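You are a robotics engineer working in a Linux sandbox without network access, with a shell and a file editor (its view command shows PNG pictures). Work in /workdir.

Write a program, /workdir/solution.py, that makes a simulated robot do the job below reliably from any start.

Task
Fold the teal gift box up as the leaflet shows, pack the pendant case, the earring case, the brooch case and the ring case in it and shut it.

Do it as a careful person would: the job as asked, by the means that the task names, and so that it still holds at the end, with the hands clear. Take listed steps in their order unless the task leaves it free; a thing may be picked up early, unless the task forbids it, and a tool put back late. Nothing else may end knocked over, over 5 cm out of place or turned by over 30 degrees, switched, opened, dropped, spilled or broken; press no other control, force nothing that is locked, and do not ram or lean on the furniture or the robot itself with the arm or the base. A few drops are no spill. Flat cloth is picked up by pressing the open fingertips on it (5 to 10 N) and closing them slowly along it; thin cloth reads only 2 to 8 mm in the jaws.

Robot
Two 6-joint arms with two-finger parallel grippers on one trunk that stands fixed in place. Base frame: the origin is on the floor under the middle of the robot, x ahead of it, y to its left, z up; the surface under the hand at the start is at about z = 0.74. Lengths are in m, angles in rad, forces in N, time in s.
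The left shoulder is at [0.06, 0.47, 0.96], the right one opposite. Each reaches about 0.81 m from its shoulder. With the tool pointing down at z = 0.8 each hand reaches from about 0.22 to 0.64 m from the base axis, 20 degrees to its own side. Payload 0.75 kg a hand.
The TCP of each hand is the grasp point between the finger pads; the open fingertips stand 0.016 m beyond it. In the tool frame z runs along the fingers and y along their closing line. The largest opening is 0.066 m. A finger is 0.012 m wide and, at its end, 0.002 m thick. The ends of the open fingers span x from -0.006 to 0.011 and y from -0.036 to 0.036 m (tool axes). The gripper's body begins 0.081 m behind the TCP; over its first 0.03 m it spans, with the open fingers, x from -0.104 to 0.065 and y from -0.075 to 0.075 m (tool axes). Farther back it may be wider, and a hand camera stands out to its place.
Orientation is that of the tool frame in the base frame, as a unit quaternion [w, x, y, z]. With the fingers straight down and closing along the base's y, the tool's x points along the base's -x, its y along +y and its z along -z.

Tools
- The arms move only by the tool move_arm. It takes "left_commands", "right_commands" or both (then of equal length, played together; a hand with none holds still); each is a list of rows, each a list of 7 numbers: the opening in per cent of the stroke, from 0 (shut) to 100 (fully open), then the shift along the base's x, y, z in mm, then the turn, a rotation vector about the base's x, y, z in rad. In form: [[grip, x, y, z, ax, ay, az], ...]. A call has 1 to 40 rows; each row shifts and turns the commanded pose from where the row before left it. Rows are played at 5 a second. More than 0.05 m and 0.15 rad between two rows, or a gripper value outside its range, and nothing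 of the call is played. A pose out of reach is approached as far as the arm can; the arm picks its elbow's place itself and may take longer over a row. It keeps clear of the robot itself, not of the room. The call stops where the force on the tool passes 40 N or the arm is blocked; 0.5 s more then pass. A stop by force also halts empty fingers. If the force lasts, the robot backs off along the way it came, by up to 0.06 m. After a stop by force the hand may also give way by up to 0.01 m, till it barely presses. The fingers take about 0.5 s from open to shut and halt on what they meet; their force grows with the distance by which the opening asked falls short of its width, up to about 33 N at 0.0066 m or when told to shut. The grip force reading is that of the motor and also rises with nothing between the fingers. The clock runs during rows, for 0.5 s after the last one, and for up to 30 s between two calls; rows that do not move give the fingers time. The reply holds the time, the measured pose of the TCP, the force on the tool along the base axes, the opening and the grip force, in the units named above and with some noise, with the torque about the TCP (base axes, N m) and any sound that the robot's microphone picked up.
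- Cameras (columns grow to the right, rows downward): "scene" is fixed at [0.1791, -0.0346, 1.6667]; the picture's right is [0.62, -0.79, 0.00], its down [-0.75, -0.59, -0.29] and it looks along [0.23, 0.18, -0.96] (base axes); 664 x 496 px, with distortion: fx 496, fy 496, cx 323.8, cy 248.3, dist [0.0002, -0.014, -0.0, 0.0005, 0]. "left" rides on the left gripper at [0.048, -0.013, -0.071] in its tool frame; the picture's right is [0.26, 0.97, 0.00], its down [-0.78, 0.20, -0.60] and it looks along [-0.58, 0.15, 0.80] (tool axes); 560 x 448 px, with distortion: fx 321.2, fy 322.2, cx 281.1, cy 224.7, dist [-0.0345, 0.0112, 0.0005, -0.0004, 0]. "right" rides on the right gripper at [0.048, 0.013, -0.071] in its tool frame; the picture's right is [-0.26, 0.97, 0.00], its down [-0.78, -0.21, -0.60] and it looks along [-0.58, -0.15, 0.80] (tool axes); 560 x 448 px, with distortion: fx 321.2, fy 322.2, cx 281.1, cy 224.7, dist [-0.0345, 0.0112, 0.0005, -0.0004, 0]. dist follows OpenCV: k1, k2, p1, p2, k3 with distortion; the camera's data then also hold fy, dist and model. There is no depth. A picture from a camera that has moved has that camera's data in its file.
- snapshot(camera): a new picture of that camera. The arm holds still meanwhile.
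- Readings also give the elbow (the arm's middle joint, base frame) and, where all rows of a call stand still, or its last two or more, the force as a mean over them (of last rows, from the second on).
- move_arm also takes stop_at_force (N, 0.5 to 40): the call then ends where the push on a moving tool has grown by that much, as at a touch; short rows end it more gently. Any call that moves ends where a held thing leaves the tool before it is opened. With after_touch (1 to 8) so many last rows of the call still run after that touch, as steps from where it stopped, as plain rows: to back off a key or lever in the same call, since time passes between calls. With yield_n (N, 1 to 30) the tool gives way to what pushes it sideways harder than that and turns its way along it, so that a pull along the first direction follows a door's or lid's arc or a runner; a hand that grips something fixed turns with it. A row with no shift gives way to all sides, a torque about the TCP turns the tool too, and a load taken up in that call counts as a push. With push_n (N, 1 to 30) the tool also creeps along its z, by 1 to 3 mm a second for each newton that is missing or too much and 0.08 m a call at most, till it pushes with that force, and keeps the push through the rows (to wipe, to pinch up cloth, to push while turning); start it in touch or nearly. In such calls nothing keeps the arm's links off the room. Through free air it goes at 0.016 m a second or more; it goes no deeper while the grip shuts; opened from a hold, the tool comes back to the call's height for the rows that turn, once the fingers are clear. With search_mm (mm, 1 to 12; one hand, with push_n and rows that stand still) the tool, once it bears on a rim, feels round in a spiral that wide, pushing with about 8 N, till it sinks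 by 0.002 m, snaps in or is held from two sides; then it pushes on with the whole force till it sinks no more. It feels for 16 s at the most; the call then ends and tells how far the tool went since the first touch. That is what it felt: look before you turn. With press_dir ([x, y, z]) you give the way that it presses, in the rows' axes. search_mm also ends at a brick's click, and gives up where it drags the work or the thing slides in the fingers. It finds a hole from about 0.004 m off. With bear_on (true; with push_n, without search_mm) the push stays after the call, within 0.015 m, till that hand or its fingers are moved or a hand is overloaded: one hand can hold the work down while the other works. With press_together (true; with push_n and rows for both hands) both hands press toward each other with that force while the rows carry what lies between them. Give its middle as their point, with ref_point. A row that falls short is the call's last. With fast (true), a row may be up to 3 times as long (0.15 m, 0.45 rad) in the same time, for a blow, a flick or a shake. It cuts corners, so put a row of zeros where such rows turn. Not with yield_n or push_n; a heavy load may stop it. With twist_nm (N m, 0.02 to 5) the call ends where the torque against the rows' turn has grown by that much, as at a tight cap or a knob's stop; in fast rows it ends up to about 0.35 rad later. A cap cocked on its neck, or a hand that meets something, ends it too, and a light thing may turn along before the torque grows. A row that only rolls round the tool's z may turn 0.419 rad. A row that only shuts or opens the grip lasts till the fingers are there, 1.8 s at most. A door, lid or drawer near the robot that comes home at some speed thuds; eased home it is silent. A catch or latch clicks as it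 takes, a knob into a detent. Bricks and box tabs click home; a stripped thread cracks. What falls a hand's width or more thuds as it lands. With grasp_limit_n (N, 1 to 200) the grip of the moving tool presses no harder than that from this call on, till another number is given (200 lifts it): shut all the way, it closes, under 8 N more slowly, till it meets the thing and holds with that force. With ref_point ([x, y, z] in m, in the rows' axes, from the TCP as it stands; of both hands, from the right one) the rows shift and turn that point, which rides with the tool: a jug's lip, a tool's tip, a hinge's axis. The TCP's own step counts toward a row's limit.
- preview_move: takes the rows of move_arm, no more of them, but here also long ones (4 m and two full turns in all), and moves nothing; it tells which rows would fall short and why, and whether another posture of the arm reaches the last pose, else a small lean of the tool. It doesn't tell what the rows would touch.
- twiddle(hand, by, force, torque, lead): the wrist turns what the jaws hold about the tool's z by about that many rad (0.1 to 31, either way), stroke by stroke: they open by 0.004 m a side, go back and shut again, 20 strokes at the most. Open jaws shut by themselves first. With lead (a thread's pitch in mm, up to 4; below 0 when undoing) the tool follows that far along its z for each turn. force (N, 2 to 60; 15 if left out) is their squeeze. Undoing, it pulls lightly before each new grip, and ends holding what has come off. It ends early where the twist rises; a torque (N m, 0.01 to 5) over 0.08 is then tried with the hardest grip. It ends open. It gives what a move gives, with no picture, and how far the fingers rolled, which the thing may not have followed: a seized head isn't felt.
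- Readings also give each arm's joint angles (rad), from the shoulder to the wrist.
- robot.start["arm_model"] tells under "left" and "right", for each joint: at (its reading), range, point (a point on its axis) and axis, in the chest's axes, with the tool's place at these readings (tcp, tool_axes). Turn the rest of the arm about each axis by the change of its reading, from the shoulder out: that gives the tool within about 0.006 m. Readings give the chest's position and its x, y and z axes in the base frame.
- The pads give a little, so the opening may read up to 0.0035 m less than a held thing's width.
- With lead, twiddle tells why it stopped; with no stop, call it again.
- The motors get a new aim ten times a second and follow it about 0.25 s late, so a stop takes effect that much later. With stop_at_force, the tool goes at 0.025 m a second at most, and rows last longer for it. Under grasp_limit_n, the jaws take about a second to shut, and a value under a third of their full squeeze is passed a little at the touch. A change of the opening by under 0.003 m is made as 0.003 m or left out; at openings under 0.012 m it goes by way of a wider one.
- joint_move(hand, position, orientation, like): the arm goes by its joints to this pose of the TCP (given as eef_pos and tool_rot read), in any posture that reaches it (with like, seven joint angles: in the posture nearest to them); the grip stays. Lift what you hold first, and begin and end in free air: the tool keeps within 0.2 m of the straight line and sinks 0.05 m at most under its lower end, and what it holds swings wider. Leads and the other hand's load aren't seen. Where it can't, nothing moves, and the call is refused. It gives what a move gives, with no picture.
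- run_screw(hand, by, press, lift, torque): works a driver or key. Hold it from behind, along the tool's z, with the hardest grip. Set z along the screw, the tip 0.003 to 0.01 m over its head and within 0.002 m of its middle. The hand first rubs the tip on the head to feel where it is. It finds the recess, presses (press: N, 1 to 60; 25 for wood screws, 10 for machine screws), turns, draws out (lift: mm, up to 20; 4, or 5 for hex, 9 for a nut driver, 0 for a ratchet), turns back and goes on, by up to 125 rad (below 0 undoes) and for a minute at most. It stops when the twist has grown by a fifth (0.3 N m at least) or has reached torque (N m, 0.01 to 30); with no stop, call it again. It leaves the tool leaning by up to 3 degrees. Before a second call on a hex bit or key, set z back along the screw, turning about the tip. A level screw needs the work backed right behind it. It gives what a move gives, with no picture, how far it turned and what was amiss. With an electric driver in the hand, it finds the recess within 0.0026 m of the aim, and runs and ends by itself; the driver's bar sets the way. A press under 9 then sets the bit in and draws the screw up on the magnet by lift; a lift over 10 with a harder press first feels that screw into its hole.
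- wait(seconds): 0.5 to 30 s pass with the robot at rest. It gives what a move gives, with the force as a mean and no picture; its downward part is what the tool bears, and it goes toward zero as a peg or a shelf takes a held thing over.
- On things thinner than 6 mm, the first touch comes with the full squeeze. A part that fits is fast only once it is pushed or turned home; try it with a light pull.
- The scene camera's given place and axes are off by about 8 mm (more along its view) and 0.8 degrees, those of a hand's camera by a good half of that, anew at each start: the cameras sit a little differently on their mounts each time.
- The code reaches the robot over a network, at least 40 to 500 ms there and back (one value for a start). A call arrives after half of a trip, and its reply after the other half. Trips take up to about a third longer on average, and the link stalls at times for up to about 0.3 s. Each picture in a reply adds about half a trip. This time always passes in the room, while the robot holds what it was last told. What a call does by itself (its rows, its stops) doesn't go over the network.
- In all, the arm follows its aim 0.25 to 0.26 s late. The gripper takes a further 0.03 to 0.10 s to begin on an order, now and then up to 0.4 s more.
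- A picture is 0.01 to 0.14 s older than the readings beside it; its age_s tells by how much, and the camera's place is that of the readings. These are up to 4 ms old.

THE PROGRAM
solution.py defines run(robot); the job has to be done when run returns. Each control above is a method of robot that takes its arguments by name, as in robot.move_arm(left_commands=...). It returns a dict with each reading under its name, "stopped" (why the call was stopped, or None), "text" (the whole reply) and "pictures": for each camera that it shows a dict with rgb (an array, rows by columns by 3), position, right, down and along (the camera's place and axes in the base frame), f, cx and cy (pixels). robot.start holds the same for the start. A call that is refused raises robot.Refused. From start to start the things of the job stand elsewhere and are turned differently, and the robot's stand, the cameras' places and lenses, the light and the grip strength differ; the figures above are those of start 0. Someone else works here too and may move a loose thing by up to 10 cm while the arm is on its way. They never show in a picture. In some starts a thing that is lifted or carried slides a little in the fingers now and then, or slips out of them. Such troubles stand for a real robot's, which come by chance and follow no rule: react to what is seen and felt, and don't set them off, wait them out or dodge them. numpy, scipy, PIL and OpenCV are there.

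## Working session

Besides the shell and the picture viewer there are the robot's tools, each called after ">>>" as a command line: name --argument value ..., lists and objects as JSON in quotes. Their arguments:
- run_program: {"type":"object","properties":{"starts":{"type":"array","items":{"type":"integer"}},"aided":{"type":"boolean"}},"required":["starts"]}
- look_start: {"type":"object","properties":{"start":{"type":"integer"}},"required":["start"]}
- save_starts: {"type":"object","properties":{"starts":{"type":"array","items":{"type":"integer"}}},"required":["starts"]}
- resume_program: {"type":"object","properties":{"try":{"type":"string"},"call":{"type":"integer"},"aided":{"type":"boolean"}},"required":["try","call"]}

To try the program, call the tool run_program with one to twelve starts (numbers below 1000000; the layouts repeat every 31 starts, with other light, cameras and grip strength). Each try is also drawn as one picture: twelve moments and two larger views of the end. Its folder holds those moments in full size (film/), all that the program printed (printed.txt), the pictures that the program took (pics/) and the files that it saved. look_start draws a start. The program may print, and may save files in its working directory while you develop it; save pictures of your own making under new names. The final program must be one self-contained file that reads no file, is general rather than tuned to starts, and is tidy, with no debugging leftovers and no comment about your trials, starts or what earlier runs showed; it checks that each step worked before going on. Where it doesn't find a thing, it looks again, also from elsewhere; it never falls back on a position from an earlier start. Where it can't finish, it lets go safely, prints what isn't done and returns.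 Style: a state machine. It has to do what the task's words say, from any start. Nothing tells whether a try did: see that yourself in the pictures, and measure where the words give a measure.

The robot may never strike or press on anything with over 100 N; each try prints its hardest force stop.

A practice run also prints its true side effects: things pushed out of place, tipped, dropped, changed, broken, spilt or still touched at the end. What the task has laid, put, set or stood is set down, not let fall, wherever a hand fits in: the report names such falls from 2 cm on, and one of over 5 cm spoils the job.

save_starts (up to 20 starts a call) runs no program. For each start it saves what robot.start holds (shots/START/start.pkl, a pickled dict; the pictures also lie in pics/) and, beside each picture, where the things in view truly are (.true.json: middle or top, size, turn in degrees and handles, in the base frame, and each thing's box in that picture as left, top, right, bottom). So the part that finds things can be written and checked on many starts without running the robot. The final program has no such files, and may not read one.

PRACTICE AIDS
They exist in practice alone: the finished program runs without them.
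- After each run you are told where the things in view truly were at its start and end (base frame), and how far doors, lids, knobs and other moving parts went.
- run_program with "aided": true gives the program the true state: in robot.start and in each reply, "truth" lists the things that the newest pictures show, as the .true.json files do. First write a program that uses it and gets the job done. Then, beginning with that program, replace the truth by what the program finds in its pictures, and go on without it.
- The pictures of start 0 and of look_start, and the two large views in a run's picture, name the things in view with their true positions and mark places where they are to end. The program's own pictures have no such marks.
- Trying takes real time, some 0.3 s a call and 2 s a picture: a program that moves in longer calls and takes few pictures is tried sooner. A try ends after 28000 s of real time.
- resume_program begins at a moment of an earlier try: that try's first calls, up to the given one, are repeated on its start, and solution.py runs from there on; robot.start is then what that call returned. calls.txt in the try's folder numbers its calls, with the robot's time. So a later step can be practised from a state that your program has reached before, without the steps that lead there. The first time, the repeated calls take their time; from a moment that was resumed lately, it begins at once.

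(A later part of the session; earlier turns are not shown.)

```bash
cd /workdir; cat src/g_steps.py
```

```text
# ---------------------------------------------------------------- folding

HOLD = 15.0                                # how hard the other hand bears on the blank, in N
PITCHES = degrees(0, -15, 15, -30, 30, cost=0.006)
DWELL = 4.0                                # how long a crease is kept bent for it to take its set, in s
# For each kind of panel: how far it is bent, and the least angle at which it has to rest afterwards.
BENDS = {"side": (149, 79), "ear": (152, 72), "front": (80, 25), "wing": (163, 86), "flap": (112, 42), "back": (91, 18)}


def kind_of(crease):
    return crease.split()[-1]


def set_after(angle):
    """The angle that a crease springs back to after it was bent this far."""
    return 0.6 * angle - 4 * DEG


def holding(strokes, xs, ys, z=3, wall=None):
    """The holds on a grid of spots (in mm) that stay clear of the card while these strokes fold it."""
    return holds_on(product(xs, ys, [z]), [key.angles for key in strokes[0].keys], wall) if strokes else []


def holding_sides(strokes, angles, ys):
    """Such holds on top of the side walls, which an arm reaches from farther off than the floor."""
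    holds = []
    for wall in standing_walls(angles)[:2]:
        x, _, z = carry(fold_frame(wall, angles), edge_at(LENGTH["side"], angles[wall], 0)
                        + CARD * radial(angles[wall] + SQUARE)) / MM
        holds += holding(strokes, [x], ys, z, wall)
    for hold in holds:
        hold.cost += 0.1
    return holds


def expect(belief, **angles):
    for name, angle in angles.items():
        belief.guess(name, angle, 8 * DEG)


def lifting(crease, angles):
    flat = [name for name in PANELS if angles.get(name, 0.0) < 7 * DEG]
    shift = 35 if kind_of(crease) == "side" else 15
    strokes = choices(partial(lift_keys, crease), angles, flat, u=millimetres(0, -shift, shift),
                      pitch=degrees(0, -15, 15, -30, 30, cost=0.01), flip=FLIPS)
    return Task(f"lift the {crease}", [crease], strokes, [], lift)


def lift(rig, plan):
    side, hand = plan.side, rig.hands[plan.side]
    make_way(rig, side, rig.belief.box() @ plan.stroke.poses[0])
    keys = reach_for(rig, side, plan.stroke)
    follow(rig, side, keys[1:3] + pushing(keys[2:4], -20 * EZ), 0.025)
    rig.bear(side, 21)
    rig.grip(side, 0.0, grasp_limit_n=12)
    follow(rig, side, pushing(shut_on(keys[4:-2]), hand.push), 0.025)
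    rig.grip(side, hand.width + 3.5 * MM, grasp_limit_n=200)
    follow(rig, side, keys[-2:], 0.04)
    rig.belief.disturb(6 * MM)
    expect(rig.belief, **{plan.task.creases[0]: 15 * DEG})


def sweeping(creases, angles):
    crease, kind = creases[0], kind_of(creases[0])
    shift, away = 30 if kind in ("side", "front") else 15, np.sign(PANELS[crease].axis[1])
    strokes = choices(partial(sweep_keys, creases, BENDS[kind][0] * DEG), angles, creases,
                      u=millimetres(0, -shift, shift), lean=degrees(22, 32, best=28), pitch=PITCHES, flip=FLIPS)
    spots = {"side": (away * np.array([58, 25]), (0, -42, 42, -85, 85)), "front": ((0, -40, 40), (0, 40)),
             "wing": (away * np.array([50, 10]), (150, 180, 210)), "flap": ((0, -30, 30), (120, 140))}[kind]
    holds = holding(strokes, *spots) + (holding_sides(strokes, angles, [0]) if kind == "front" else [])
    return Task(f"fold the {crease} up", list(creases[::2]), strokes, [holds], sweep)


def sweep(rig, plan):
    side, crease = plan.side, plan.task.creases[0]
    press(rig, OTHER[side], plan.holds[0], HOLD)
    keys = reach_for(rig, side, plan.stroke)
    rest = set_after(keys[-1].angles[crease])
    follow(rig, side, [keys[1]._replace(pose=shifted(keys[1].pose, 5 * MM * EZ))])
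    rig.settle(side)
    follow_held(rig, side, keys[1:], 0.04)
    rig.wait(DWELL)
    follow_held(rig, side, pushing([key for key in keys[:1:-1] if key.angles[crease] > rest - 15 * DEG], NO_PUSH), 0.06)
    rig.back_off(side, 0.045)
    unpress(rig, OTHER[side])
    expect(rig.belief, **{crease: rest})
    for name in borne_by([crease]):
        rig.belief.loosen(name, 5 * DEG)


def twisting(ear, angles):
    strokes = choices(partial(ear_keys, ear, BENDS["ear"][0] * DEG), angles, [ear, PANELS[ear].parent],
                      pitch=degrees(0, -15, 15), flip=FLIPS)
    holds = holding(strokes, (0, -62, 62), (-135, -88, 0, 88, 130)) + holding_sides(strokes, angles, (-52, 0, 52))
    return Task(f"fold the {ear} in", [ear], strokes, [holds], partial(bend, 12.0, HOLD, DWELL))


def crimping(angles):
    strokes = choices(crimp_keys, angles, ROLL, u=millimetres(0, -30, 30), pitch=PITCHES, flip=FLIPS)
    holds = holding(strokes, (0, -35, 35), [45]) + holding(strokes, (0, -62, 62), [90]) + holding_sides(strokes, angles, (-25, 25))
    return Task("crease the inner wall", ["inner", "front"], strokes, [holds], partial(bend, 200.0, HOLD, DWELL))


def raising(angles):
    wings = ["left wing", "right wing"]
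    strokes = choices(back_keys, angles, wings, wing=dict.fromkeys(wings, 0.0), along=millimetres(155, 170, best=170),
                      lean=degrees(0, 15), share={0.3: 0.05, 0.5: 0.0}, flip=FLIPS)
    holds = holding(strokes, (0, -45, 45), [-28]) + holding(strokes, (0, -55, 55), RIM[1:2], RIM[2], "front")
    return Task("raise the back wall", ["back"], strokes, [holds], partial(bend, 8.0, 22.0, 0.5))


def bend(squeeze, force, dwell, rig, plan):
    """Take a panel by its faces, carry it through the stroke and back to where its crease will rest, and let go."""
    side, crease = plan.side, plan.task.creases[0]
    press(rig, OTHER[side], plan.holds[0], force)
    keys = reach_for(rig, side, plan.stroke)
    turning = np.argmax([key.angles[crease] for key in keys]) + 1
    follow(rig, side, keys[:2])
    if rig.grip(side, 0.0, grasp_limit_n=squeeze) > 7 * MM:
        raise Trouble(f"the fingers did not close on the {crease}")
    follow(rig, side, shut_on(keys[2:turning]), 0.06)
    rig.wait(dwell)
    follow(rig, side, shut_on(keys[turning:]), 0.08)
    rig.grip(side, keys[0].opening, grasp_limit_n=200)
    rig.back_off(side, 0.04)
    unpress(rig, OTHER[side])
    expect(rig.belief, **{name: keys[-1].angles[name] for name in plan.task.creases})


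def rolling(angles):
    ears = ["left front ear", "right front ear"]
    strokes = choices(roll_keys, angles, [*ROLL, *ears], u=millimetres(0, -15, 15, -30, 30), lean=degrees(32, best=32),
                      pitch=PITCHES, flip=FLIPS)
    on_top = holds_on(product((-68, 68), [-60], [46.5]), [strokes[0].keys[-1].angles], "front") if strokes else []
    holds = holding(strokes, (0, -25, 25), [48]) + holding_sides(strokes, angles, (0, 30))
    return Task("fold the inner wall down", ["front", "inner"], strokes, [holds, on_top], roll)


def roll(rig, plan):
    """Roll the front over its ears, pinch it and latch it; if it does not latch, let it unroll gently."""
    side, other, belief = plan.side, OTHER[plan.side], rig.belief
    press(rig, other, plan.holds[0], 18.0)
    keys = reach_for(rig, side, plan.stroke)
    follow_held(rig, side, keys[1:7], 0.04)
    follow_held(rig, side, keys[7:], 0.012)
    if pinch(rig, side) and latch(rig, side, plan.holds[1]):
        rig.grip(side, FORK)
        rig.back_off(side, 0.05)
        belief.lock_front()
    else:
        if not rig.holder:
            press(rig, other, plan.holds[0], 18.0, look=False)
        follow(rig, side, pushing(keys[::-1], NO_PUSH), 0.06)
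        expect(belief, front=52 * DEG, top=25 * DEG, inner=68 * DEG)
    unpress(rig, other)
    belief.disturb(5 * MM)


def pinch(rig, side):
    """Squeeze the rolled wall flat; each time the fingers ease off they sink to a better hold. Returns if it is."""
    for _ in range(5):
        width = rig.grip(side, 0.0)
        if width < 10 * MM:
            return True
        rig.grip(side, width + 5 * MM)
    return False


def latch(rig, side, hold):
    """The other hand presses on the wall top while this one pinches by fits. Returns whether the tabs clicked home."""
    other, rig.sounds = OTHER[side], ""
    expect(rig.belief, front=SQUARE, top=58 * DEG, inner=122 * DEG)
    unpress(rig, other)
    press(rig, other, hold, 24.0, look=False)
    for force in (24, 24, 27, 30, 33, 33, 33):
        rig.bear(other, force)
        rig.grip(side, 13 * MM)
        rig.grip(side, 0.0)
        if rig.sounds.count("click") >= 2:
            return True
    unpress(rig, other)
    return False


def step_for(crease, angles):
    """What has to be done next to a crease, as a maker of that task; None if it is folded."""
    kind, angle = kind_of(crease), angles[crease]
    if kind == "side" and any(angles[ear] > 30 * DEG for ear in borne_by([crease])[1:]):
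        return None
    if angle < BENDS[kind][1] * DEG:
        if kind == "ear":
            return partial(twisting, crease, angles)
        if kind == "back":
            return partial(raising, angles)
        creases = ROLL if kind == "front" else (crease,)
        if sum(angles[name] for name in creases) < 6 * DEG:
            return partial(lifting, creases[-1], angles)
        return partial(sweeping, creases, angles)
    if kind == "front" and not is_latched(angles):
        return partial(crimping if angles["inner"] < 22 * DEG else rolling, angles)
    return None


FOLDS = [("left side", "right side"), ("left front ear", "right front ear", "left back ear", "right back ear"),
         ("front",), ("left wing", "right wing", "flap"), ("back",)]


def folding_steps(angles):
    """The steps that are open in the first stage of the folding that is not done."""
    for stage in FOLDS:
        steps = [step for step in (step_for(crease, angles) for crease in stage) if step]
        if steps:
            return steps
    return []


# ---------------------------------------------------------------- packing

def spot_cases(rig, picture, names, reach=0.14, least=0.8):
    """Look for cases near where they were last seen, and note where they are. Returns the names of those found."""
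    belief, room, found = rig.belief, rig.room, []
    for name in names:
        last = place_of(belief.box() @ belief.packed[name]) if name in belief.packed else room.cases.get(name)
        place, score = find_case(belief, picture, name, *(((0.4, -0.05), 0.36) if last is None else (last, reach)))
        if score > (0.88 if last is None else least):
            period = SQUARE if CASES[name][0] == CASES[name][1] else np.pi
            place[2] -= 0 if last is None else period * np.round((place[2] - last[2]) / period)
            in_box = inverse(belief.box()) @ placed(place)
            belief.packed.pop(name, None)
            if lies_inside(name, in_box):
                belief.packed[name] = in_box
            else:
                room.cases[name] = place
            found.append(name)
    room.measure()
    return found


def locate(rig, name):
    """Find a case, and note where the other loose ones lie."""
    loose = [other for other in CASES if other not in rig.belief.packed or other == name]
    if name in spot_cases(rig, overlook(rig), loose):
        return
    for near in (rig.room.cases.get(name, (0.42, -0.14)), rig.belief["place"]):
        for picture in views_of(rig, np.r_[near[:2], TABLE_Z], ("right", "left"), (0, 25)):
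            rig.belief.packed.pop(name, None)
            rig.room.cases[name] = np.r_[near[:2], 0.0]
            if name in spot_cases(rig, picture, [name], 0.2):
                return
    raise Trouble(f"the {name} is not to be seen")


class Transfer(Stroke):
    """One way to pack a case: how the fingers come down round it, how they hold it, and where it goes."""

    def __init__(self, pick, grasp, slot, *how):
        super().__init__(partial(setting_keys, slot, grasp), *how)
        self.pick, self.grasp, self.slot = pick, grasp, slot


def packing(rig, name):
    belief, angles, case = rig.belief, rig.belief.angles(), placed(rig.room.cases[name])
    packed = [case_points(other, at) for other, at in belief.packed.items()]
    in_box = np.concatenate([card_points(angles, CREASES), *packed])
    around = np.concatenate([carry(belief.box(), in_box)] + [
        case_points(other, placed(at)) for other, at in rig.room.cases.items() if other not in (name, *belief.packed)])
    turns = np.arange(4) * SQUARE if CASES[name][0] == CASES[name][1] else (0, np.pi)
    slots = [frame(turn(yaw * EZ), (x * (CASES[name][0] + 7 * MM), y, 0))
             for x, y, yaw in product((-1, 1), (-22 * MM, 25 * MM), turns)]
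    slots = [slot for slot in slots if all(cdist(case_points(name, slot), points).min() > 4 * MM for points in packed)]
    strokes = []
    pitches, skews = degrees(0, -15, 15, -28, 28, -40, 40), degrees(0, -22, 22, cost=0.01)
    for axis, pitch, skew, flip in product((0, 1), pitches, skews, FLIPS):
        grasp = grasp_key(name, axis, pitch, flip)
        needed = grasp.opening / np.cos(skew) + 0.015 * abs(np.tan(skew))
        pick = Key(frame(turn(skew * EZ)) @ grasp.pose, min(needed + 7 * MM, STROKE))
        pose = case @ pick.pose
        sides = [side for side in SIDES if rig.hands[side].chain.room(rig.solve(side, pose)) > 0.1]
        if (sides and needed < STROKE and rig.room.hand_fits(hand_corners(pose, 0)[:8 * len(PALM)])
                and clearance(pose, pick.opening, around, around) > 0):
            strokes += [Transfer(pick, grasp, slot, angles, pitches[pitch] + skews[skew], sides) for slot in slots
                        if clearance(slot @ grasp.pose, grasp.opening, in_box, in_box) > -0.5 * MM]
    return Task(f"pack the {name}", [], strokes, [], partial(pack, name))


def pack(name, rig, plan):
    side, belief, before = plan.side, rig.belief, rig.room.cases[name]
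    pick, grasp = plan.stroke.pick, plan.stroke.grasp

    def over_case(height):
        return rig.within_reach(side, shifted(placed(rig.room.cases[name]) @ pick.pose, height * EZ))

    park(rig, OTHER[side])
    rig.travel(side, over_case(0.06), STROKE)
    if not spot_cases(rig, rig.picture(side), [name], 0.02, 0.55) or abs(rig.room.cases[name][2] - before[2]) > 0.3:
        raise Trouble(f"the {name} has moved")
    rig.move(side, Key(over_case(0.022), pick.opening))
    rig.settle(side)
    rig.move(side, over_case(0), speed=0.04)
    if abs(rig.grip(side, 0.0) - grasp.opening + 7.5 * MM) > 4.5 * MM:
        raise Trouble(f"the fingers missed the {name}")
    try:
        keys, belief.loaded = shut_on(plan.stroke.keys), side
        rig.travel(side, rig.within_reach(side, belief.box() @ keys[0].pose), margin=0.018)
        confirm(rig, side)
        follow(rig, side, keys[:1])
        rig.settle(side)
        follow(rig, side, keys[1:] + [keys[-1]._replace(push=-3 * EZ)], 0.04)
    except Trouble:
        if rig.hands[side].width > grasp.opening / 2:
            rig.travel(side, over_case(0), margin=0.018)
        raise
    finally:
        belief.loaded = None
    rig.move(side, Key(rig.aim(side), 0.0))
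    rig.grip(side, grasp.opening)
    follow(rig, side, plan.stroke.keys[::-1])
    belief.packed[name] = plan.stroke.slot
    check_packed(rig, side, list(CASES)[::-1] if len(belief.packed) == len(CASES) else [name])


def check_packed(rig, side, names):
    """See these cases in the box; one that does not show there counts as loose again."""
    belief = rig.belief
    while names:
        name = names[0]
        for picture in views_of(rig, (belief.box() @ belief.packed[name])[:3, 3], (side, OTHER[side]), (0, 25)):
            found = spot_cases(rig, picture, names, 0.03, 0.55) if take_in(belief, picture) is not None else []
            names = [other for other in names if other not in found]
            if name in found:
                break
        else:
            del belief.packed[names.pop(0)]


# ---------------------------------------------------------------- shutting

def shutting(angles):
    strokes = choices(lid_keys, angles, COVER, u=millimetres(0), lean=degrees(28, best=28), pitch=PITCHES, flip=FLIPS)
    fronts = choices(front_keys, angles, PANELS, u=millimetres(0), lean=degrees(38, 46, best=40), pitch=PITCHES,
                     flip=FLIPS)
    return Task("shut the lid", ["lid", "back", "flap"], strokes, [fronts], shut)


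def shut(rig, plan):
    """One hand brings the lid over; the other holds the box meanwhile, then folds the flap in behind the front wall."""
    belief, side, front, hold = rig.belief, plan.side, OTHER[plan.side], plan.holds[0]
    press(rig, front, hold, 22.0)
    keys = plan.stroke.make(belief.angles())
    rig.travel(side, belief.box() @ keys[0].pose, keys[0].opening)
    follow(rig, side, keys[1:-2])
    follow(rig, front, [Key(shifted(hold.poses[0], np.array(way) * MM), 0.0) for way in (0, (0, -8, 8), (0, -40, 35))])
    follow(rig, side, keys[-2:], 0.04)
    box, last = belief.box(), keys[-1]
    for name, angle, spread in (("back", SQUARE, 1), ("lid", last.angles["lid"], 4), ("flap", belief.angle("flap"), 4),
                                ("left back ear", SQUARE, 1), ("right back ear", SQUARE, 1)):
        belief.guess(name, angle, spread * DEG)
    belief.disturb(4 * MM)
    take_in(belief, rig.picture(front), searches=[(0.0, 0.0)])
    angles = belief.angles()
    back, lid, flap = (angles[name] for name in COVER)

    def on_flap(lid_angle, flap_angle):
        return tuck_keys([(back, lid_angle, flap_angle)], *hold.make.args, angles)[0]

    def on_lid(angle, down, forward):
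        key = lowered(last, angle + last.angles["lid"] - lid, np.array([0, -forward, -down]))
        return Key(box @ key.pose, key.opening, box[:3, :3] @ key.push)

    def together(key, angle, down):
        rig.move_both({front: on_box(rig, [key]), side: [on_lid(angle, down, key.push[1])]}, 0.025)

    key, out = on_flap(lid, flap), panel_frames(np.eye(4), angles)["flap"][:3, :3] @ -EZ
    follow(rig, front, [Key(shifted(key.pose, way), 0.0) for way in (0.012 * out - 0.02 * EY, 0.006 * out)], 0.06)
    rig.settle(front)
    for i, stage in enumerate(np.linspace((lid, flap), (lid + 3 * DEG, 118 * DEG), 6)):
        key = on_flap(*stage)
        together(key, *((lid, 4) if i < 2 else (lid - 1.5 * DEG, 0)))
    drop = carry(key.pose, TIP)[2] - 48 * MM
    key = key._replace(pose=shifted(key.pose, (0, -0.15 * drop, -drop)), push=key.push - 1.5 * EZ)
    together(key, lid + 0.4 * DEG * drop / MM - 2 * DEG, 0)
    together(key, 80 * DEG, 6)
    together(Key(shifted(key.pose, (0, -0.014, 0.003)), 0.0), 81 * DEG, 8)
    follow(rig, front, [Key(shifted(key.pose, (0, -0.05, 0.035)), 0.0)])
    rig.move(side, on_lid(88 * DEG, 12, 3), on_lid(93 * DEG, 15, 3), speed=0.02)
    rig.move(side, rig.aim(side), shifted(rig.aim(side), box[:3, :3] @ (0, 0.003, 0.008)), speed=0.02)
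    rig.back_off(side, 0.05)
    belief.disturb(4 * MM)
    expect(belief, back=88 * DEG, lid=93 * DEG, flap=87 * DEG)


def is_shut(angles):
    return angles["back"] > 80 * DEG and angles["back"] + angles["lid"] > 175 * DEG
```

```bash
cd /workdir; cat src/b_vision.py
```

```text
# ---------------------------------------------------------------- pictures

class Picture:
    """A picture with the lens distortion taken out, and the arm's joints when it was taken."""

    def __init__(self, camera, data, joints, openings):
        self.camera, self.joints, self.openings = camera, joints, openings
        self.focal = np.array([data["f"], data.get("fy", data["f"])])
        self.centre = np.array([data["cx"], data["cy"]])
        axes = Rotation.from_matrix(np.array([data["right"], data["down"], data["along"]], float).T)
        self.given = frame(axes.as_matrix(), data["position"])
        lens = np.array([[self.focal[0], 0, self.centre[0]], [0, self.focal[1], self.centre[1]], [0, 0, 1]])
        self.height, self.width = data["rgb"].shape[:2]
        maps = cv2.initUndistortRectifyMap(lens, np.array(data.get("dist", np.zeros(5)), float), None, lens,
                                           (self.width, self.height), cv2.CV_32FC1)
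        rgb = cv2.remap(np.asarray(data["rgb"], np.float32), *maps, cv2.INTER_LINEAR, borderMode=cv2.BORDER_REPLICATE)
        self.rgb = cv2.GaussianBlur(rgb, (0, 0), 0.7)
        red, green, blue = np.moveaxis(self.rgb, 2, 0)
        self.teal = green - 1.1 * red - np.maximum(0, blue - 1.15 * green)
        self.is_teal = (green > 1.45 * red + 4) & (green > 0.78 * blue) & (blue > 0.6 * green)
        share = self.teal / (green + 8)
        self.level, usual = np.median(np.c_[self.teal[self.is_teal], share[self.is_teal]].tolist() or [(30, 0.6)], axis=0)
        self.evidence = np.where(self.is_teal, np.clip(4 * share / usual - 2.4, -1, 1), -1)

    def pixels(self, pose, points):
        """Where points fall in the picture from this camera pose, and their depths."""
        local = carry(inverse(pose), points)
        return local[:, :2] / np.maximum(local[:, 2:], 1e-3) * self.focal + self.centre, local[:, 2]

    def rays(self, pose, pixels):
        """Directions through pixels, scaled to a depth of one."""
        return np.c_[(pixels - self.centre) / self.focal, np.ones(len(pixels))] @ pose[:3, :3].T

    def inside(self, pixels, margin=3):
        return ((pixels > margin) & (pixels < (self.width - 1 - margin, self.height - 1 - margin))).all(axis=1)

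    def at(self, image, pixels):
        index = np.clip(np.round(pixels), 0, (self.width - 1, self.height - 1)).astype(int)
        return image[index[..., 1], index[..., 0]]

    def slopes(self, pose, points, across):
        """How far each point's pixel moves along `across` per metre that the point moves."""
        local = carry(inverse(pose), points)
        weighed = across * self.focal / local[:, 2:]
        return np.c_[weighed, -(weighed * local[:, :2]).sum(axis=1) / local[:, 2]] @ pose[:3, :3].T

    def falling_edges(self, image, pixels, across, reach, least):
        """Where the image falls most steeply along `across`, near each pixel, and if it does at all."""
        steps = np.arange(-np.ceil(reach.max()) - 1.5, np.ceil(reach.max()) + 1.6, 0.5)
        spots = pixels[:, None] + steps[None, :, None] * across[:, None]
        profile = map_coordinates(image, [spots[..., 1], spots[..., 0]], order=1, mode="nearest")
        fall, steps = profile[:, :-4] - profile[:, 4:], steps[2:-2]
        peak = (fall[:, 1:-1] >= fall[:, :-2]) & (fall[:, 1:-1] > fall[:, 2:])
        off = abs(steps[1:-1]) / reach[:, None]
        merit = np.where(peak & (off <= 1), np.sqrt(np.maximum(fall[:, 1:-1], 0)) * (1 - 0.6 * off), 0)
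        best, row = merit.argmax(axis=1) + 1, np.arange(len(pixels))
        before, top, after = fall[row, best - 1], fall[row, best], fall[row, best + 1]
        offset = steps[best] + 0.25 * np.clip((before - after) / np.minimum(before - 2 * top + after, -1e-3), -1, 1)
        return offset, (merit.max(axis=1) > 0) & (top > least)


# ---------------------------------------------------------------- what is believed of the world

class Belief:
    """A joint estimate of the arms' and cameras' errors and of the box's place and creases."""

    MOUNT = np.array([0.003, 0.003, 0.007] + [0.006] * 3)
    SCENE = np.array([0.01] * 3 + [0.015] * 3)
    COARSE = 6                                 # pixels to one cell of a silhouette
    JITTER = np.array([0.0002] * 3 + [0.001] * 3)
    # Lines on a fingertip's outline: a point, a direction, a length and the way into the finger.
    TIP_LINES = [((1.0, -0.05, 16.0), (1, 0.006, 0), 6, (0, 0.7, -0.7)),
                 ((-1.48, 0.0, 14.0), (-0.346, 0.092, -1), 14, (0.7, 0.7, 0)),
                 ((9.26, 2.24, 14.0), (0.21, 0.41, -1), 14, (-0.7, -0.7, 0))]

    def __init__(self):
        self.chains = {side: Chain(side) for side in ("left", "right")}
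        blocks = [("left", Chain.ERRORS), ("right", Chain.ERRORS), ("left camera", self.MOUNT),
                  ("right camera", self.MOUNT), ("scene camera", self.SCENE), ("jitter", self.JITTER),
                  ("place", [0.02, 0.02, 0.1]), ("lift", [1e-4, 3e-4, 3e-4]), ("creases", [1e-3] * len(CREASES))]
        ends = np.cumsum([len(spread) for _, spread in blocks])
        self.part = {name: np.arange(end - len(spread), end) for (name, spread), end in zip(blocks, ends)}
        self.part.update({name: self.part["creases"][i:i + 1] for i, name in enumerate(CREASES)})
        self.mean = np.zeros(ends[-1])
        self.cov = np.diag(np.concatenate([spread for _, spread in blocks]) ** 2)
        self.packed = {}                       # the frames of the cases in the box, in the box frame
        self.locked = ()                       # the creases that can no longer move
        self.loaded = None                     # the hand that carries a case

    def __getitem__(self, name):
        return self.mean[self.part[name]]

    def angle(self, name):
        return float(self[name][0])

    def spread(self, name):
        return np.sqrt(np.diag(self.cov)[self.part[name]])

    def state(self):
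        return self.mean.copy(), self.cov.copy()

    def restore(self, state):
        self.mean, self.cov = state[0].copy(), state[1].copy()

    def guess(self, name, value, spread):
        """Forget what was known of one part."""
        index = self.part[name]
        self.cov[index, :] = self.cov[:, index] = 0
        self.mean[index], self.cov[index, index] = value, np.square(spread)

    def loosen(self, name, spread):
        self.cov[self.part[name], self.part[name]] += np.square(spread)

    def disturb(self, shift, bend=0.0):
        """Allow for the box having slid, and for its standing panels having been bent."""
        self.loosen("place", [shift, shift, shift / 0.2])
        self.loosen("creases", bend * np.clip(abs(self["creases"]) / (20 * DEG), 0.2, 1) * ~np.isin(CREASES, self.locked))

    def lock_front(self):
        for name, angle in LATCHED.items():
            self.guess(name, angle * DEG, 0.5 * DEG)
        self.locked = list(LATCHED)

    def box(self):
        (x, y, yaw), (z, pitch, roll) = self["place"], self["lift"]
        return frame(turn([pitch, roll, 0]) @ turn(yaw * EZ), (x, y, TABLE_Z + z))

    def angles(self):
        return dict(zip(CREASES, self["creases"]))

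    def frames(self):
        return panel_frames(self.box(), self.angles())

    def tool(self, side, q):
        return self.chains[side].pose(q, self[side])

    def camera(self, picture):
        pose, side = picture.given, picture.camera
        error, jitter = self[side + " camera"], self["jitter"]
        if side != "scene":
            q = picture.joints[side]
            pose = self.tool(side, q) @ inverse(self.chains[side].pose(q)) @ pose
        return pose @ frame(turn(error[3:] + jitter[3:]), error[:3] + jitter[:3])

    def _twists(self, pose_of, names):
        """How a pose moves with each of these parts: rows of (shift at the origin, turn)."""
        twists, base = np.zeros((len(self.mean), 6)), inverse(pose_of())
        for i in np.concatenate([self.part[name] for name in names]):
            self.mean[i] += 1e-6
            step = (pose_of() @ base - np.eye(4)) / 1e-6
            self.mean[i] -= 1e-6
            twists[i] = (*step[:3, 3], step[2, 1], step[0, 2], step[1, 0])
        return twists

    def hidden(self, picture, pose, margin, cases=True):
        """The pixels that the hands, the arms, the platform and the packed cases may cover."""
        mask, hulls = np.zeros((picture.height, picture.width), np.uint8), [PLATFORM]
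        hulls += [points[ConvexHull(points).vertices]
                  for name, at in self.packed.items() if cases for points in [case_points(name, self.box() @ at)]]
        for side, q in picture.joints.items():
            tool, _, points = self.chains[side].links(q, self[side])
            hulls += [carry(tool, finger_hull(s, picture.openings[side])) for s in (1, -1)]
            hulls += [carry(tool, block(-30, 38, -30, 30, -10, 30))] * (side == self.loaded)
            if side != picture.camera:
                cube = block(-35, 35, -35, 35, -35, 35)
                hulls += [carry(tool, part) for part in PALM]
                hulls += [np.r_[points[i] + cube, points[i + 1] + cube] for i in (1, 2)]
        for hull in hulls:
            dense = hull[:, None, None] + np.linspace(0, 1, 9)[:, None] * (hull - hull[:, None])[:, :, None]
            pixels, depth = picture.pixels(pose, dense.reshape(-1, 3))
            pixels = pixels[(depth > 0.012) & (abs(pixels) < 9000).all(axis=1)]
            if len(pixels) > 2:
                cv2.fillConvexPoly(mask, cv2.convexHull(pixels.astype(np.int32)), 1)
        return cv2.dilate(mask, np.ones((2 * margin + 1,) * 2, np.uint8)) > 0

    def box_edges(self, picture, hidden, panels=PANELS):
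        """These panels' borders of teal that should show in a picture, and how they move with the estimate."""
        pose, frames = self.camera(picture), self.frames()
        points = np.concatenate([carry(frames[s.panel], s.points) for s in SOLIDS])
        tangents = np.concatenate([s.tangents @ frames[s.panel][:3, :3].T for s in SOLIDS])
        owners = np.concatenate([[s.panel] * len(s.points) for s in SOLIDS])
        pixels, depth = picture.pixels(pose, points)
        keep = np.flatnonzero((depth > 0.02) & picture.inside(pixels) & ~picture.at(hidden, pixels)
                              & np.isin(owners, list(panels)))
        points, owners, pixels, depth = points[keep], owners[keep], pixels[keep], depth[keep]
        along = picture.pixels(pose, points + MM * tangents[keep])[0] - pixels + 1e-9
        across = unit(along[:, ::-1] * (1, -1))
        (near, behind), (far, ahead) = (cast(frames, pose[:3, 3], picture.rays(pose, pixels + s * across))
                                        for s in (-0.3, 0.3))
        nearest = np.minimum(near, far)
        keep = (behind != ahead) & (abs(nearest - depth) < 2.5 * MM)
        across[ahead] *= -1
        points, owners, pixels, across = points[keep], owners[keep], pixels[keep], across[keep]
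        slopes = picture.slopes(pose, points, across)
        screws = np.c_[slopes, np.cross(points, slopes)]
        moving = ["jitter", picture.camera + " camera"] + [picture.camera] * (picture.camera != "scene")
        twists = self._twists(self.box, ["place", "lift"]) - self._twists(lambda: self.camera(picture), moving)
        jacobian = screws @ twists.T
        for name in CREASES:
            hinge = frames[name]
            axis, pivot = hinge[:3, :3] @ PANELS[name].axis, carry(hinge, PANELS[name].pivot)
            borne = np.isin(owners, borne_by([name]))
            jacobian[:, self.part[name][0]] = borne * (screws @ np.r_[np.cross(pivot, axis), axis])
        return pixels, across, jacobian

    def tip_edges(self, picture):
        """The outline of the camera's own fingertips, in the form that box_edges gives."""
        side, pose = picture.camera, self.camera(picture)
        tool = self.tool(side, picture.joints[side])
        rows = []
        for s in (1, -1):
            flip, root = np.array([1, s, 1]), s * picture.openings[side] / 2 * EY
            for start, way, length, inward in self.TIP_LINES:
                for step in np.linspace(0, length, 8):
                    point = root + (start + step * unit(way)) * flip * MM
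                    rows.append([point, point + unit(way) * flip * MM, point + np.array(inward) * flip * MM])
        points = carry(tool, rows)
        pixels, ahead, within = (picture.pixels(pose, points[:, i])[0] for i in range(3))
        across = unit((ahead - pixels)[:, ::-1] * (1, -1))
        across *= np.sign(((within - pixels) * across).sum(axis=1))[:, None]
        slopes = picture.slopes(pose, points[:, 0], across)
        twists = self._twists(lambda: self.camera(picture), [side + " camera"])
        return pixels, across, -np.c_[slopes, np.cross(points[:, 0], slopes)] @ twists.T

    def _fit(self, picture, image, edges, least, noise, rounds):
        """Pull the estimate onto the picture's edges. Returns the miss of each edge point, in pixels."""
        prior, known = self.mean.copy(), np.linalg.inv(self.cov)
        doubt, information = self.cov, known
        for i in range(rounds):
            pixels, across, jacobian = edges()
            if len(pixels) < 8:
                self.mean = prior
                return np.full(len(pixels), np.inf)
            sway = np.sqrt(np.einsum("ij,jk,ik->i", jacobian, self.cov, jacobian)) * 0.6 ** i
            sway = np.maximum(sway, np.sqrt(np.einsum("ij,jk,ik->i", jacobian, doubt, jacobian)))
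            reach = np.clip(2.5 * sway + 2, 2.5, 35)
            offset, found = picture.falling_edges(image, pixels, across, reach, least)
            step = np.zeros(len(prior))
            for softness in (0.6, 0.4, 0.25, 0.2):
                miss = (offset - jacobian @ step) / np.maximum(softness * reach, 0.6)
                weight = found / (1 + miss ** 2) ** 1.5 / (noise * np.maximum(1, reach / 6)) ** 2
                information = known + jacobian.T @ (jacobian * weight[:, None])
                step = np.linalg.solve(information, jacobian.T @ (weight * offset) + known @ (prior - self.mean))
            self.mean = self.mean + step
            doubt = np.linalg.inv(information)
        self.cov = (doubt + doubt.T) / 2
        return np.where(found, abs(offset - jacobian @ step), np.inf)

    def fit_tips(self, picture):
        """Learn from the fingertips how the hand's camera sits. Returns the share of them found."""
        self.guess("jitter", 0, self.JITTER)
        light = picture.rgb.max(axis=2)
        finger = np.percentile(light[picture.height // 2:], 20)
        light = 40 * np.log(np.minimum(light, 2.5 * finger + 25) + 10)
        miss = self._fit(picture, light, lambda: self.tip_edges(picture), 4, 1.0, 8)
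        return np.mean(miss < 1.2)

    def agreement(self, picture, panels):
        """How many edge points of these panels show in a picture where they are expected, and of how many."""
        pose = self.camera(picture)
        pixels, across, _ = self.box_edges(picture, self.hidden(picture, pose, 7), panels)
        if not len(pixels):
            return 0, 0
        allowed = 1 + 0.5 * MM * picture.focal[0] / gap(pose, self.box())[0]
        offset, found = picture.falling_edges(picture.teal, pixels, across, np.full(len(pixels), allowed + 1),
                                              0.12 * picture.level)
        return (found & (abs(offset) < allowed)).sum(), len(pixels)

    def fit_box(self, picture, without=()):
        """Learn from the box's edges, those of some panels left out; a picture that disagrees teaches nothing."""
        before, panels = self.state(), [name for name in PANELS if name not in without]
        self.guess("jitter", 0, self.JITTER)
        hidden = self.hidden(picture, self.camera(picture), 7)
        self._fit(picture, picture.teal, lambda: self.box_edges(picture, hidden, panels), 0.12 * picture.level, 0.9, 8)
        pose, frames = self.camera(picture), self.frames()
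        pixels = np.argwhere(~hidden[::8, ::8])[:, ::-1] * 8.0
        depth, teal = cast(frames, pose[:3, 3], picture.rays(pose, pixels))
        teal &= depth < cast(frames, pose[:3, 3], picture.rays(pose, pixels), [s for s in SOLIDS if s.panel in without])[0]
        good, count = self.agreement(picture, panels)
        covered = picture.at(picture.is_teal, pixels[teal]).sum() / max(teal.sum(), 1)
        self.quality = good, count, covered
        if good >= max(20, 0.6 * count) and covered > 0.85:
            return True
        self.restore(before)
        return False

    def scan(self, picture, creases):
        """The angles of some creases that best explain a picture.

        Each comes with its lead over any angle far from it, as a share of the panel's size in the picture.
        """
        pose, box, angles = self.camera(picture), self.box(), self.angles()
        moving = [s for s in SOLIDS if s.panel in borne_by(with_top(dict.fromkeys(creases, 0.0)))]
        fine, coarse = np.arange(0, 97 if "back" in creases else 136, 3) * DEG, np.arange(0, 91, 18) * DEG
        grid = list(product(*[coarse] * len(creases)))

        def frames(state):
            return panel_frames(box, {**angles, **with_top(dict(zip(creases, state)))})

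        swept = [carry(frames(state)[s.panel], s.vertices) for state in grid + [fine[-1:]] for s in moving]
        pixels = np.clip(picture.pixels(pose, np.concatenate(swept))[0], -4000, 4000)
        region = cv2.fillConvexPoly(np.zeros(picture.teal.shape, np.uint8), cv2.convexHull(pixels.astype(np.int32)), 1)
        pixels = np.argwhere((cv2.dilate(region, np.ones((9, 9), np.uint8)) > 0) & ~self.hidden(picture, pose, 7))[:, ::-1]
        stride = max(1.0, len(pixels) / 8000)
        pixels = pixels[np.random.default_rng(0).permutation(len(pixels))[:8000]]
        rays, evidence = picture.rays(pose, pixels), stride * picture.at(picture.evidence, pixels)
        behind, teal_behind = cast(self.frames(), pose[:3, 3], rays, [s for s in SOLIDS if s not in moving])

        def score(state):
            depth, teal = cast(frames(state), pose[:3, 3], rays, moving)
            return evidence @ np.where(depth < behind, teal, teal_behind)

        state, leads = list(max([[angles[name] for name in creases]] + grid, key=score)), {}
        for i in list(range(len(creases))) * min(len(creases), 2):
            scores = np.array([score(state[:i] + [angle] + state[i + 1:]) for angle in fine])
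            state[i] = fine[scores.argmax()]
            solid = next(s for s in moving if s.panel == creases[i])
            depth = picture.pixels(pose, carry(frames(state)[solid.panel], solid.vertices))[1].mean()
            size = ConvexHull(solid.corners).volume * picture.focal.prod() / depth ** 2
            leads[creases[i]] = (scores.max() - scores[abs(fine - state[i]) > 13 * DEG].max()) / size
        return {name: (angle, leads[name]) for name, angle in zip(creases, state)}

    def outline_score(self, looks, place, angles):
        """How well the blank's silhouette covers the teal of some pictures and nothing else."""
        frames = panel_frames(placed(place), angles)
        corners = np.concatenate([carry(frames[s.panel], s.vertices[len(s.corners):]) for s in SOLIDS])
        score = 0.0
        for picture, pose, evidence in looks:
            pixels = np.clip(picture.pixels(pose, corners)[0], -4000, 4000) * (16 / self.COARSE) - 7
            mask = np.zeros(evidence.shape, np.uint8)
            for polygon in np.split(pixels.astype(np.int32), OUTLINE_ENDS):
                cv2.fillConvexPoly(mask, polygon, 1, shift=4)
            score += cv2.mean(evidence, mask)[0] * cv2.countNonZero(mask)
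        return score

    def search(self, pictures, reach, creases=()):
        """Find a box that is too far from the estimate for its edges to be told apart."""
        looks = []
        for picture in pictures:
            pose = self.camera(picture)
            evidence = np.where(picture.is_teal, 1.0, -1.0) * ~self.hidden(picture, pose, 4)
            looks.append((picture, pose, cv2.resize(evidence, None, fx=1 / self.COARSE, fy=1 / self.COARSE,
                                                    interpolation=cv2.INTER_AREA)))

        def score(state):
            return self.outline_score(looks, state[:3], {**self.angles(), **dict(zip(creases, state[3:]))})

        now = np.r_[self["place"], [self.angle(name) for name in creases]]
        steps = np.r_[0.025, 0.025, 15 * DEG, [20 * DEG] * len(creases)]
        counts = np.round(np.array([reach[0], reach[0], reach[1]]) / steps[:3]).astype(int)
        grid = [now + steps * np.r_[cell, np.zeros(len(creases))] for cell in product(*(range(-n, n + 1) for n in counts))]
        ends = []
        for state in sorted(grid, key=score)[-3:]:
            best = score(state)
            for size in (1, 0.5, 0.25, 0.12):
                for _ in range(8):
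                    value, trial = max(((score(state + move), tuple(state + move))
                                        for move in np.r_[np.diag(steps), -np.diag(steps)] * size))
                    if value <= best:
                        break
                    best, state = value, np.array(trial)
            ends.append((best, tuple(state)))
        state = max(ends)[1]
        self.guess("place", state[:3], [0.006, 0.006, 0.04])
        for name, angle in zip(creases, state[3:]):
            self.guess(name, angle, 6 * DEG)


def find_blank(belief, pictures):
    """The flat blank's place (x, y, yaw) from the teal in some pictures."""
    cell = 5 * MM
    xs, ys = np.meshgrid(np.arange(-0.1, 0.95, cell), np.arange(-0.5, 0.8, cell))
    ground = np.c_[xs.ravel(), ys.ravel(), np.full(xs.size, TABLE_Z + CARD)]
    votes, looks = np.zeros(xs.size), np.zeros(xs.size)
    for picture in pictures:
        pose = belief.camera(picture)
        pixels, depth = picture.pixels(pose, ground)
        teal = picture.at(picture.is_teal, pixels)
        dark = picture.at(picture.rgb.max(axis=2), pixels) < 0.45 * np.percentile(picture.rgb.max(axis=2), 75)
        seen = (depth > 0.05) & picture.inside(pixels) & (teal | ~dark)
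        seen &= ~picture.at(belief.hidden(picture, pose, 4), pixels)
        votes += seen * np.where(teal, 1.0, -1.0)
        looks += seen
    evidence = (votes / np.maximum(looks, 1)).reshape(xs.shape).astype(np.float32)
    half, best = 58, (-np.inf, None)
    for yaw in np.arange(0, 360, 3) * DEG:
        shape = np.zeros((2 * half + 1,) * 2, np.uint8)
        for solid in SOLIDS:
            corners = solid.corners @ turn(yaw * EZ)[:2, :2].T / cell + half
            cv2.fillConvexPoly(shape, np.round(corners * 16).astype(np.int32), 1, shift=4)
        template = 2.0 * shape - cv2.dilate(shape, np.ones((5, 5), np.uint8))
        match = cv2.matchTemplate(evidence, template.astype(np.float32), cv2.TM_CCORR) / abs(template).sum()
        row, column = np.unravel_index(match.argmax(), match.shape)
        if match[row, column] > best[0]:
            best = match[row, column], np.array([xs[0, column + half], ys[row + half, 0], wrap(yaw)])
    return best[1]


def case_colour(picture, name):
    """Where a picture has a case's colour, and a measure in which the case stands out from all around by one or more."""
    red, green, blue = np.moveaxis(np.log(picture.rgb + 4), 2, 0)
    light, warm, cool = green - np.percentile(green, 70), red - green, blue - green
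    grey = (abs(warm) < 0.3) & (abs(cool + 0.08) < 0.25)
    return {"pendant case": (grey & (light < -0.45), (np.minimum(warm, 0) - green) / 0.6),
            "earring case": ((warm > 0.17) & (warm < 0.6) & (cool > -0.05), (warm + cool) / 0.4),
            "brooch case": (grey & (light > -0.2), np.minimum(red, blue) / 0.2),
            "ring case": ((warm > 0.6) & (cool > -0.4), warm / 0.7)}[name]


def find_case(belief, picture, name, near, reach):
    """The place (x, y, yaw) of a case within reach of a point, and how well its outline shows there (0 to 1)."""
    pose, half = belief.camera(picture), CASES[name]
    hidden = belief.hidden(picture, pose, 4, cases=False)
    coloured, measure = case_colour(picture, name)
    coloured &= ~hidden
    normals = np.repeat([EX, -EX, EY, -EY], 6, axis=0)
    outline = (normals + np.tile(np.linspace(-0.8, 0.8, 6), 4)[:, None] * np.cross(EZ, normals)) * (*half, 0)

    def pixels(points):
        spots, depth = picture.pixels(pose, points.reshape(-1, 3))
        return spots.reshape(*points.shape[:-1], 2), (picture.inside(spots) & (depth > 0.03)).reshape(points.shape[:-1])

    def scores(places, band):
        frames = placed(places)
        inner, outer = (spread_over(frames, outline + s * band * normals + CASE_TOP * EZ) for s in (-1, 1))
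        facing = ((outer - inner) * (pose[:3, 3] - outer)).sum(axis=2) > 0
        outer[facing, 2] -= CASE_TOP - CASE_FOOT
        (inner, shown), (outer, _) = pixels(inner), pixels(outer)
        contrast = np.clip(picture.at(measure, inner) - picture.at(measure, outer), -0.3, 1)
        clear = shown & picture.at(coloured, inner) & ~picture.at(hidden, outer) & ~(
            picture.at(coloured, outer) & (contrast < 0.3))
        return (contrast * clear).mean(axis=1)

    steps = np.arange(-reach, reach, 3 * MM)
    spots = np.array(list(product(steps + near[0], steps + near[1], [TABLE_Z + CASE_TOP])))
    ring, shown = pixels(spots[:, None] + np.array([radial(angle) for angle in np.arange(8) * np.pi / 4]) * 13 * MM)
    spots = spots[(shown & picture.at(coloured, ring)).sum(axis=1) >= 5]
    if not len(spots):
        return None, 0.0
    trials = [np.c_[spots[:, :2], np.full(len(spots), yaw)] for yaw in np.arange(0, 180, 12) * DEG]
    score, place = max((values.max(), tuple(places[values.argmax()]))
                       for places in trials for values in [scores(places, 3.5 * MM)])
    places = place + np.array(list(product(range(-4, 5), repeat=3))) * (MM, MM, 2.5 * DEG)
    values = scores(places, 1.5 * MM) + scores(places, 3 * MM)
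    return np.average(places, axis=0, weights=np.exp(20 * (values - values.max()))), score
```

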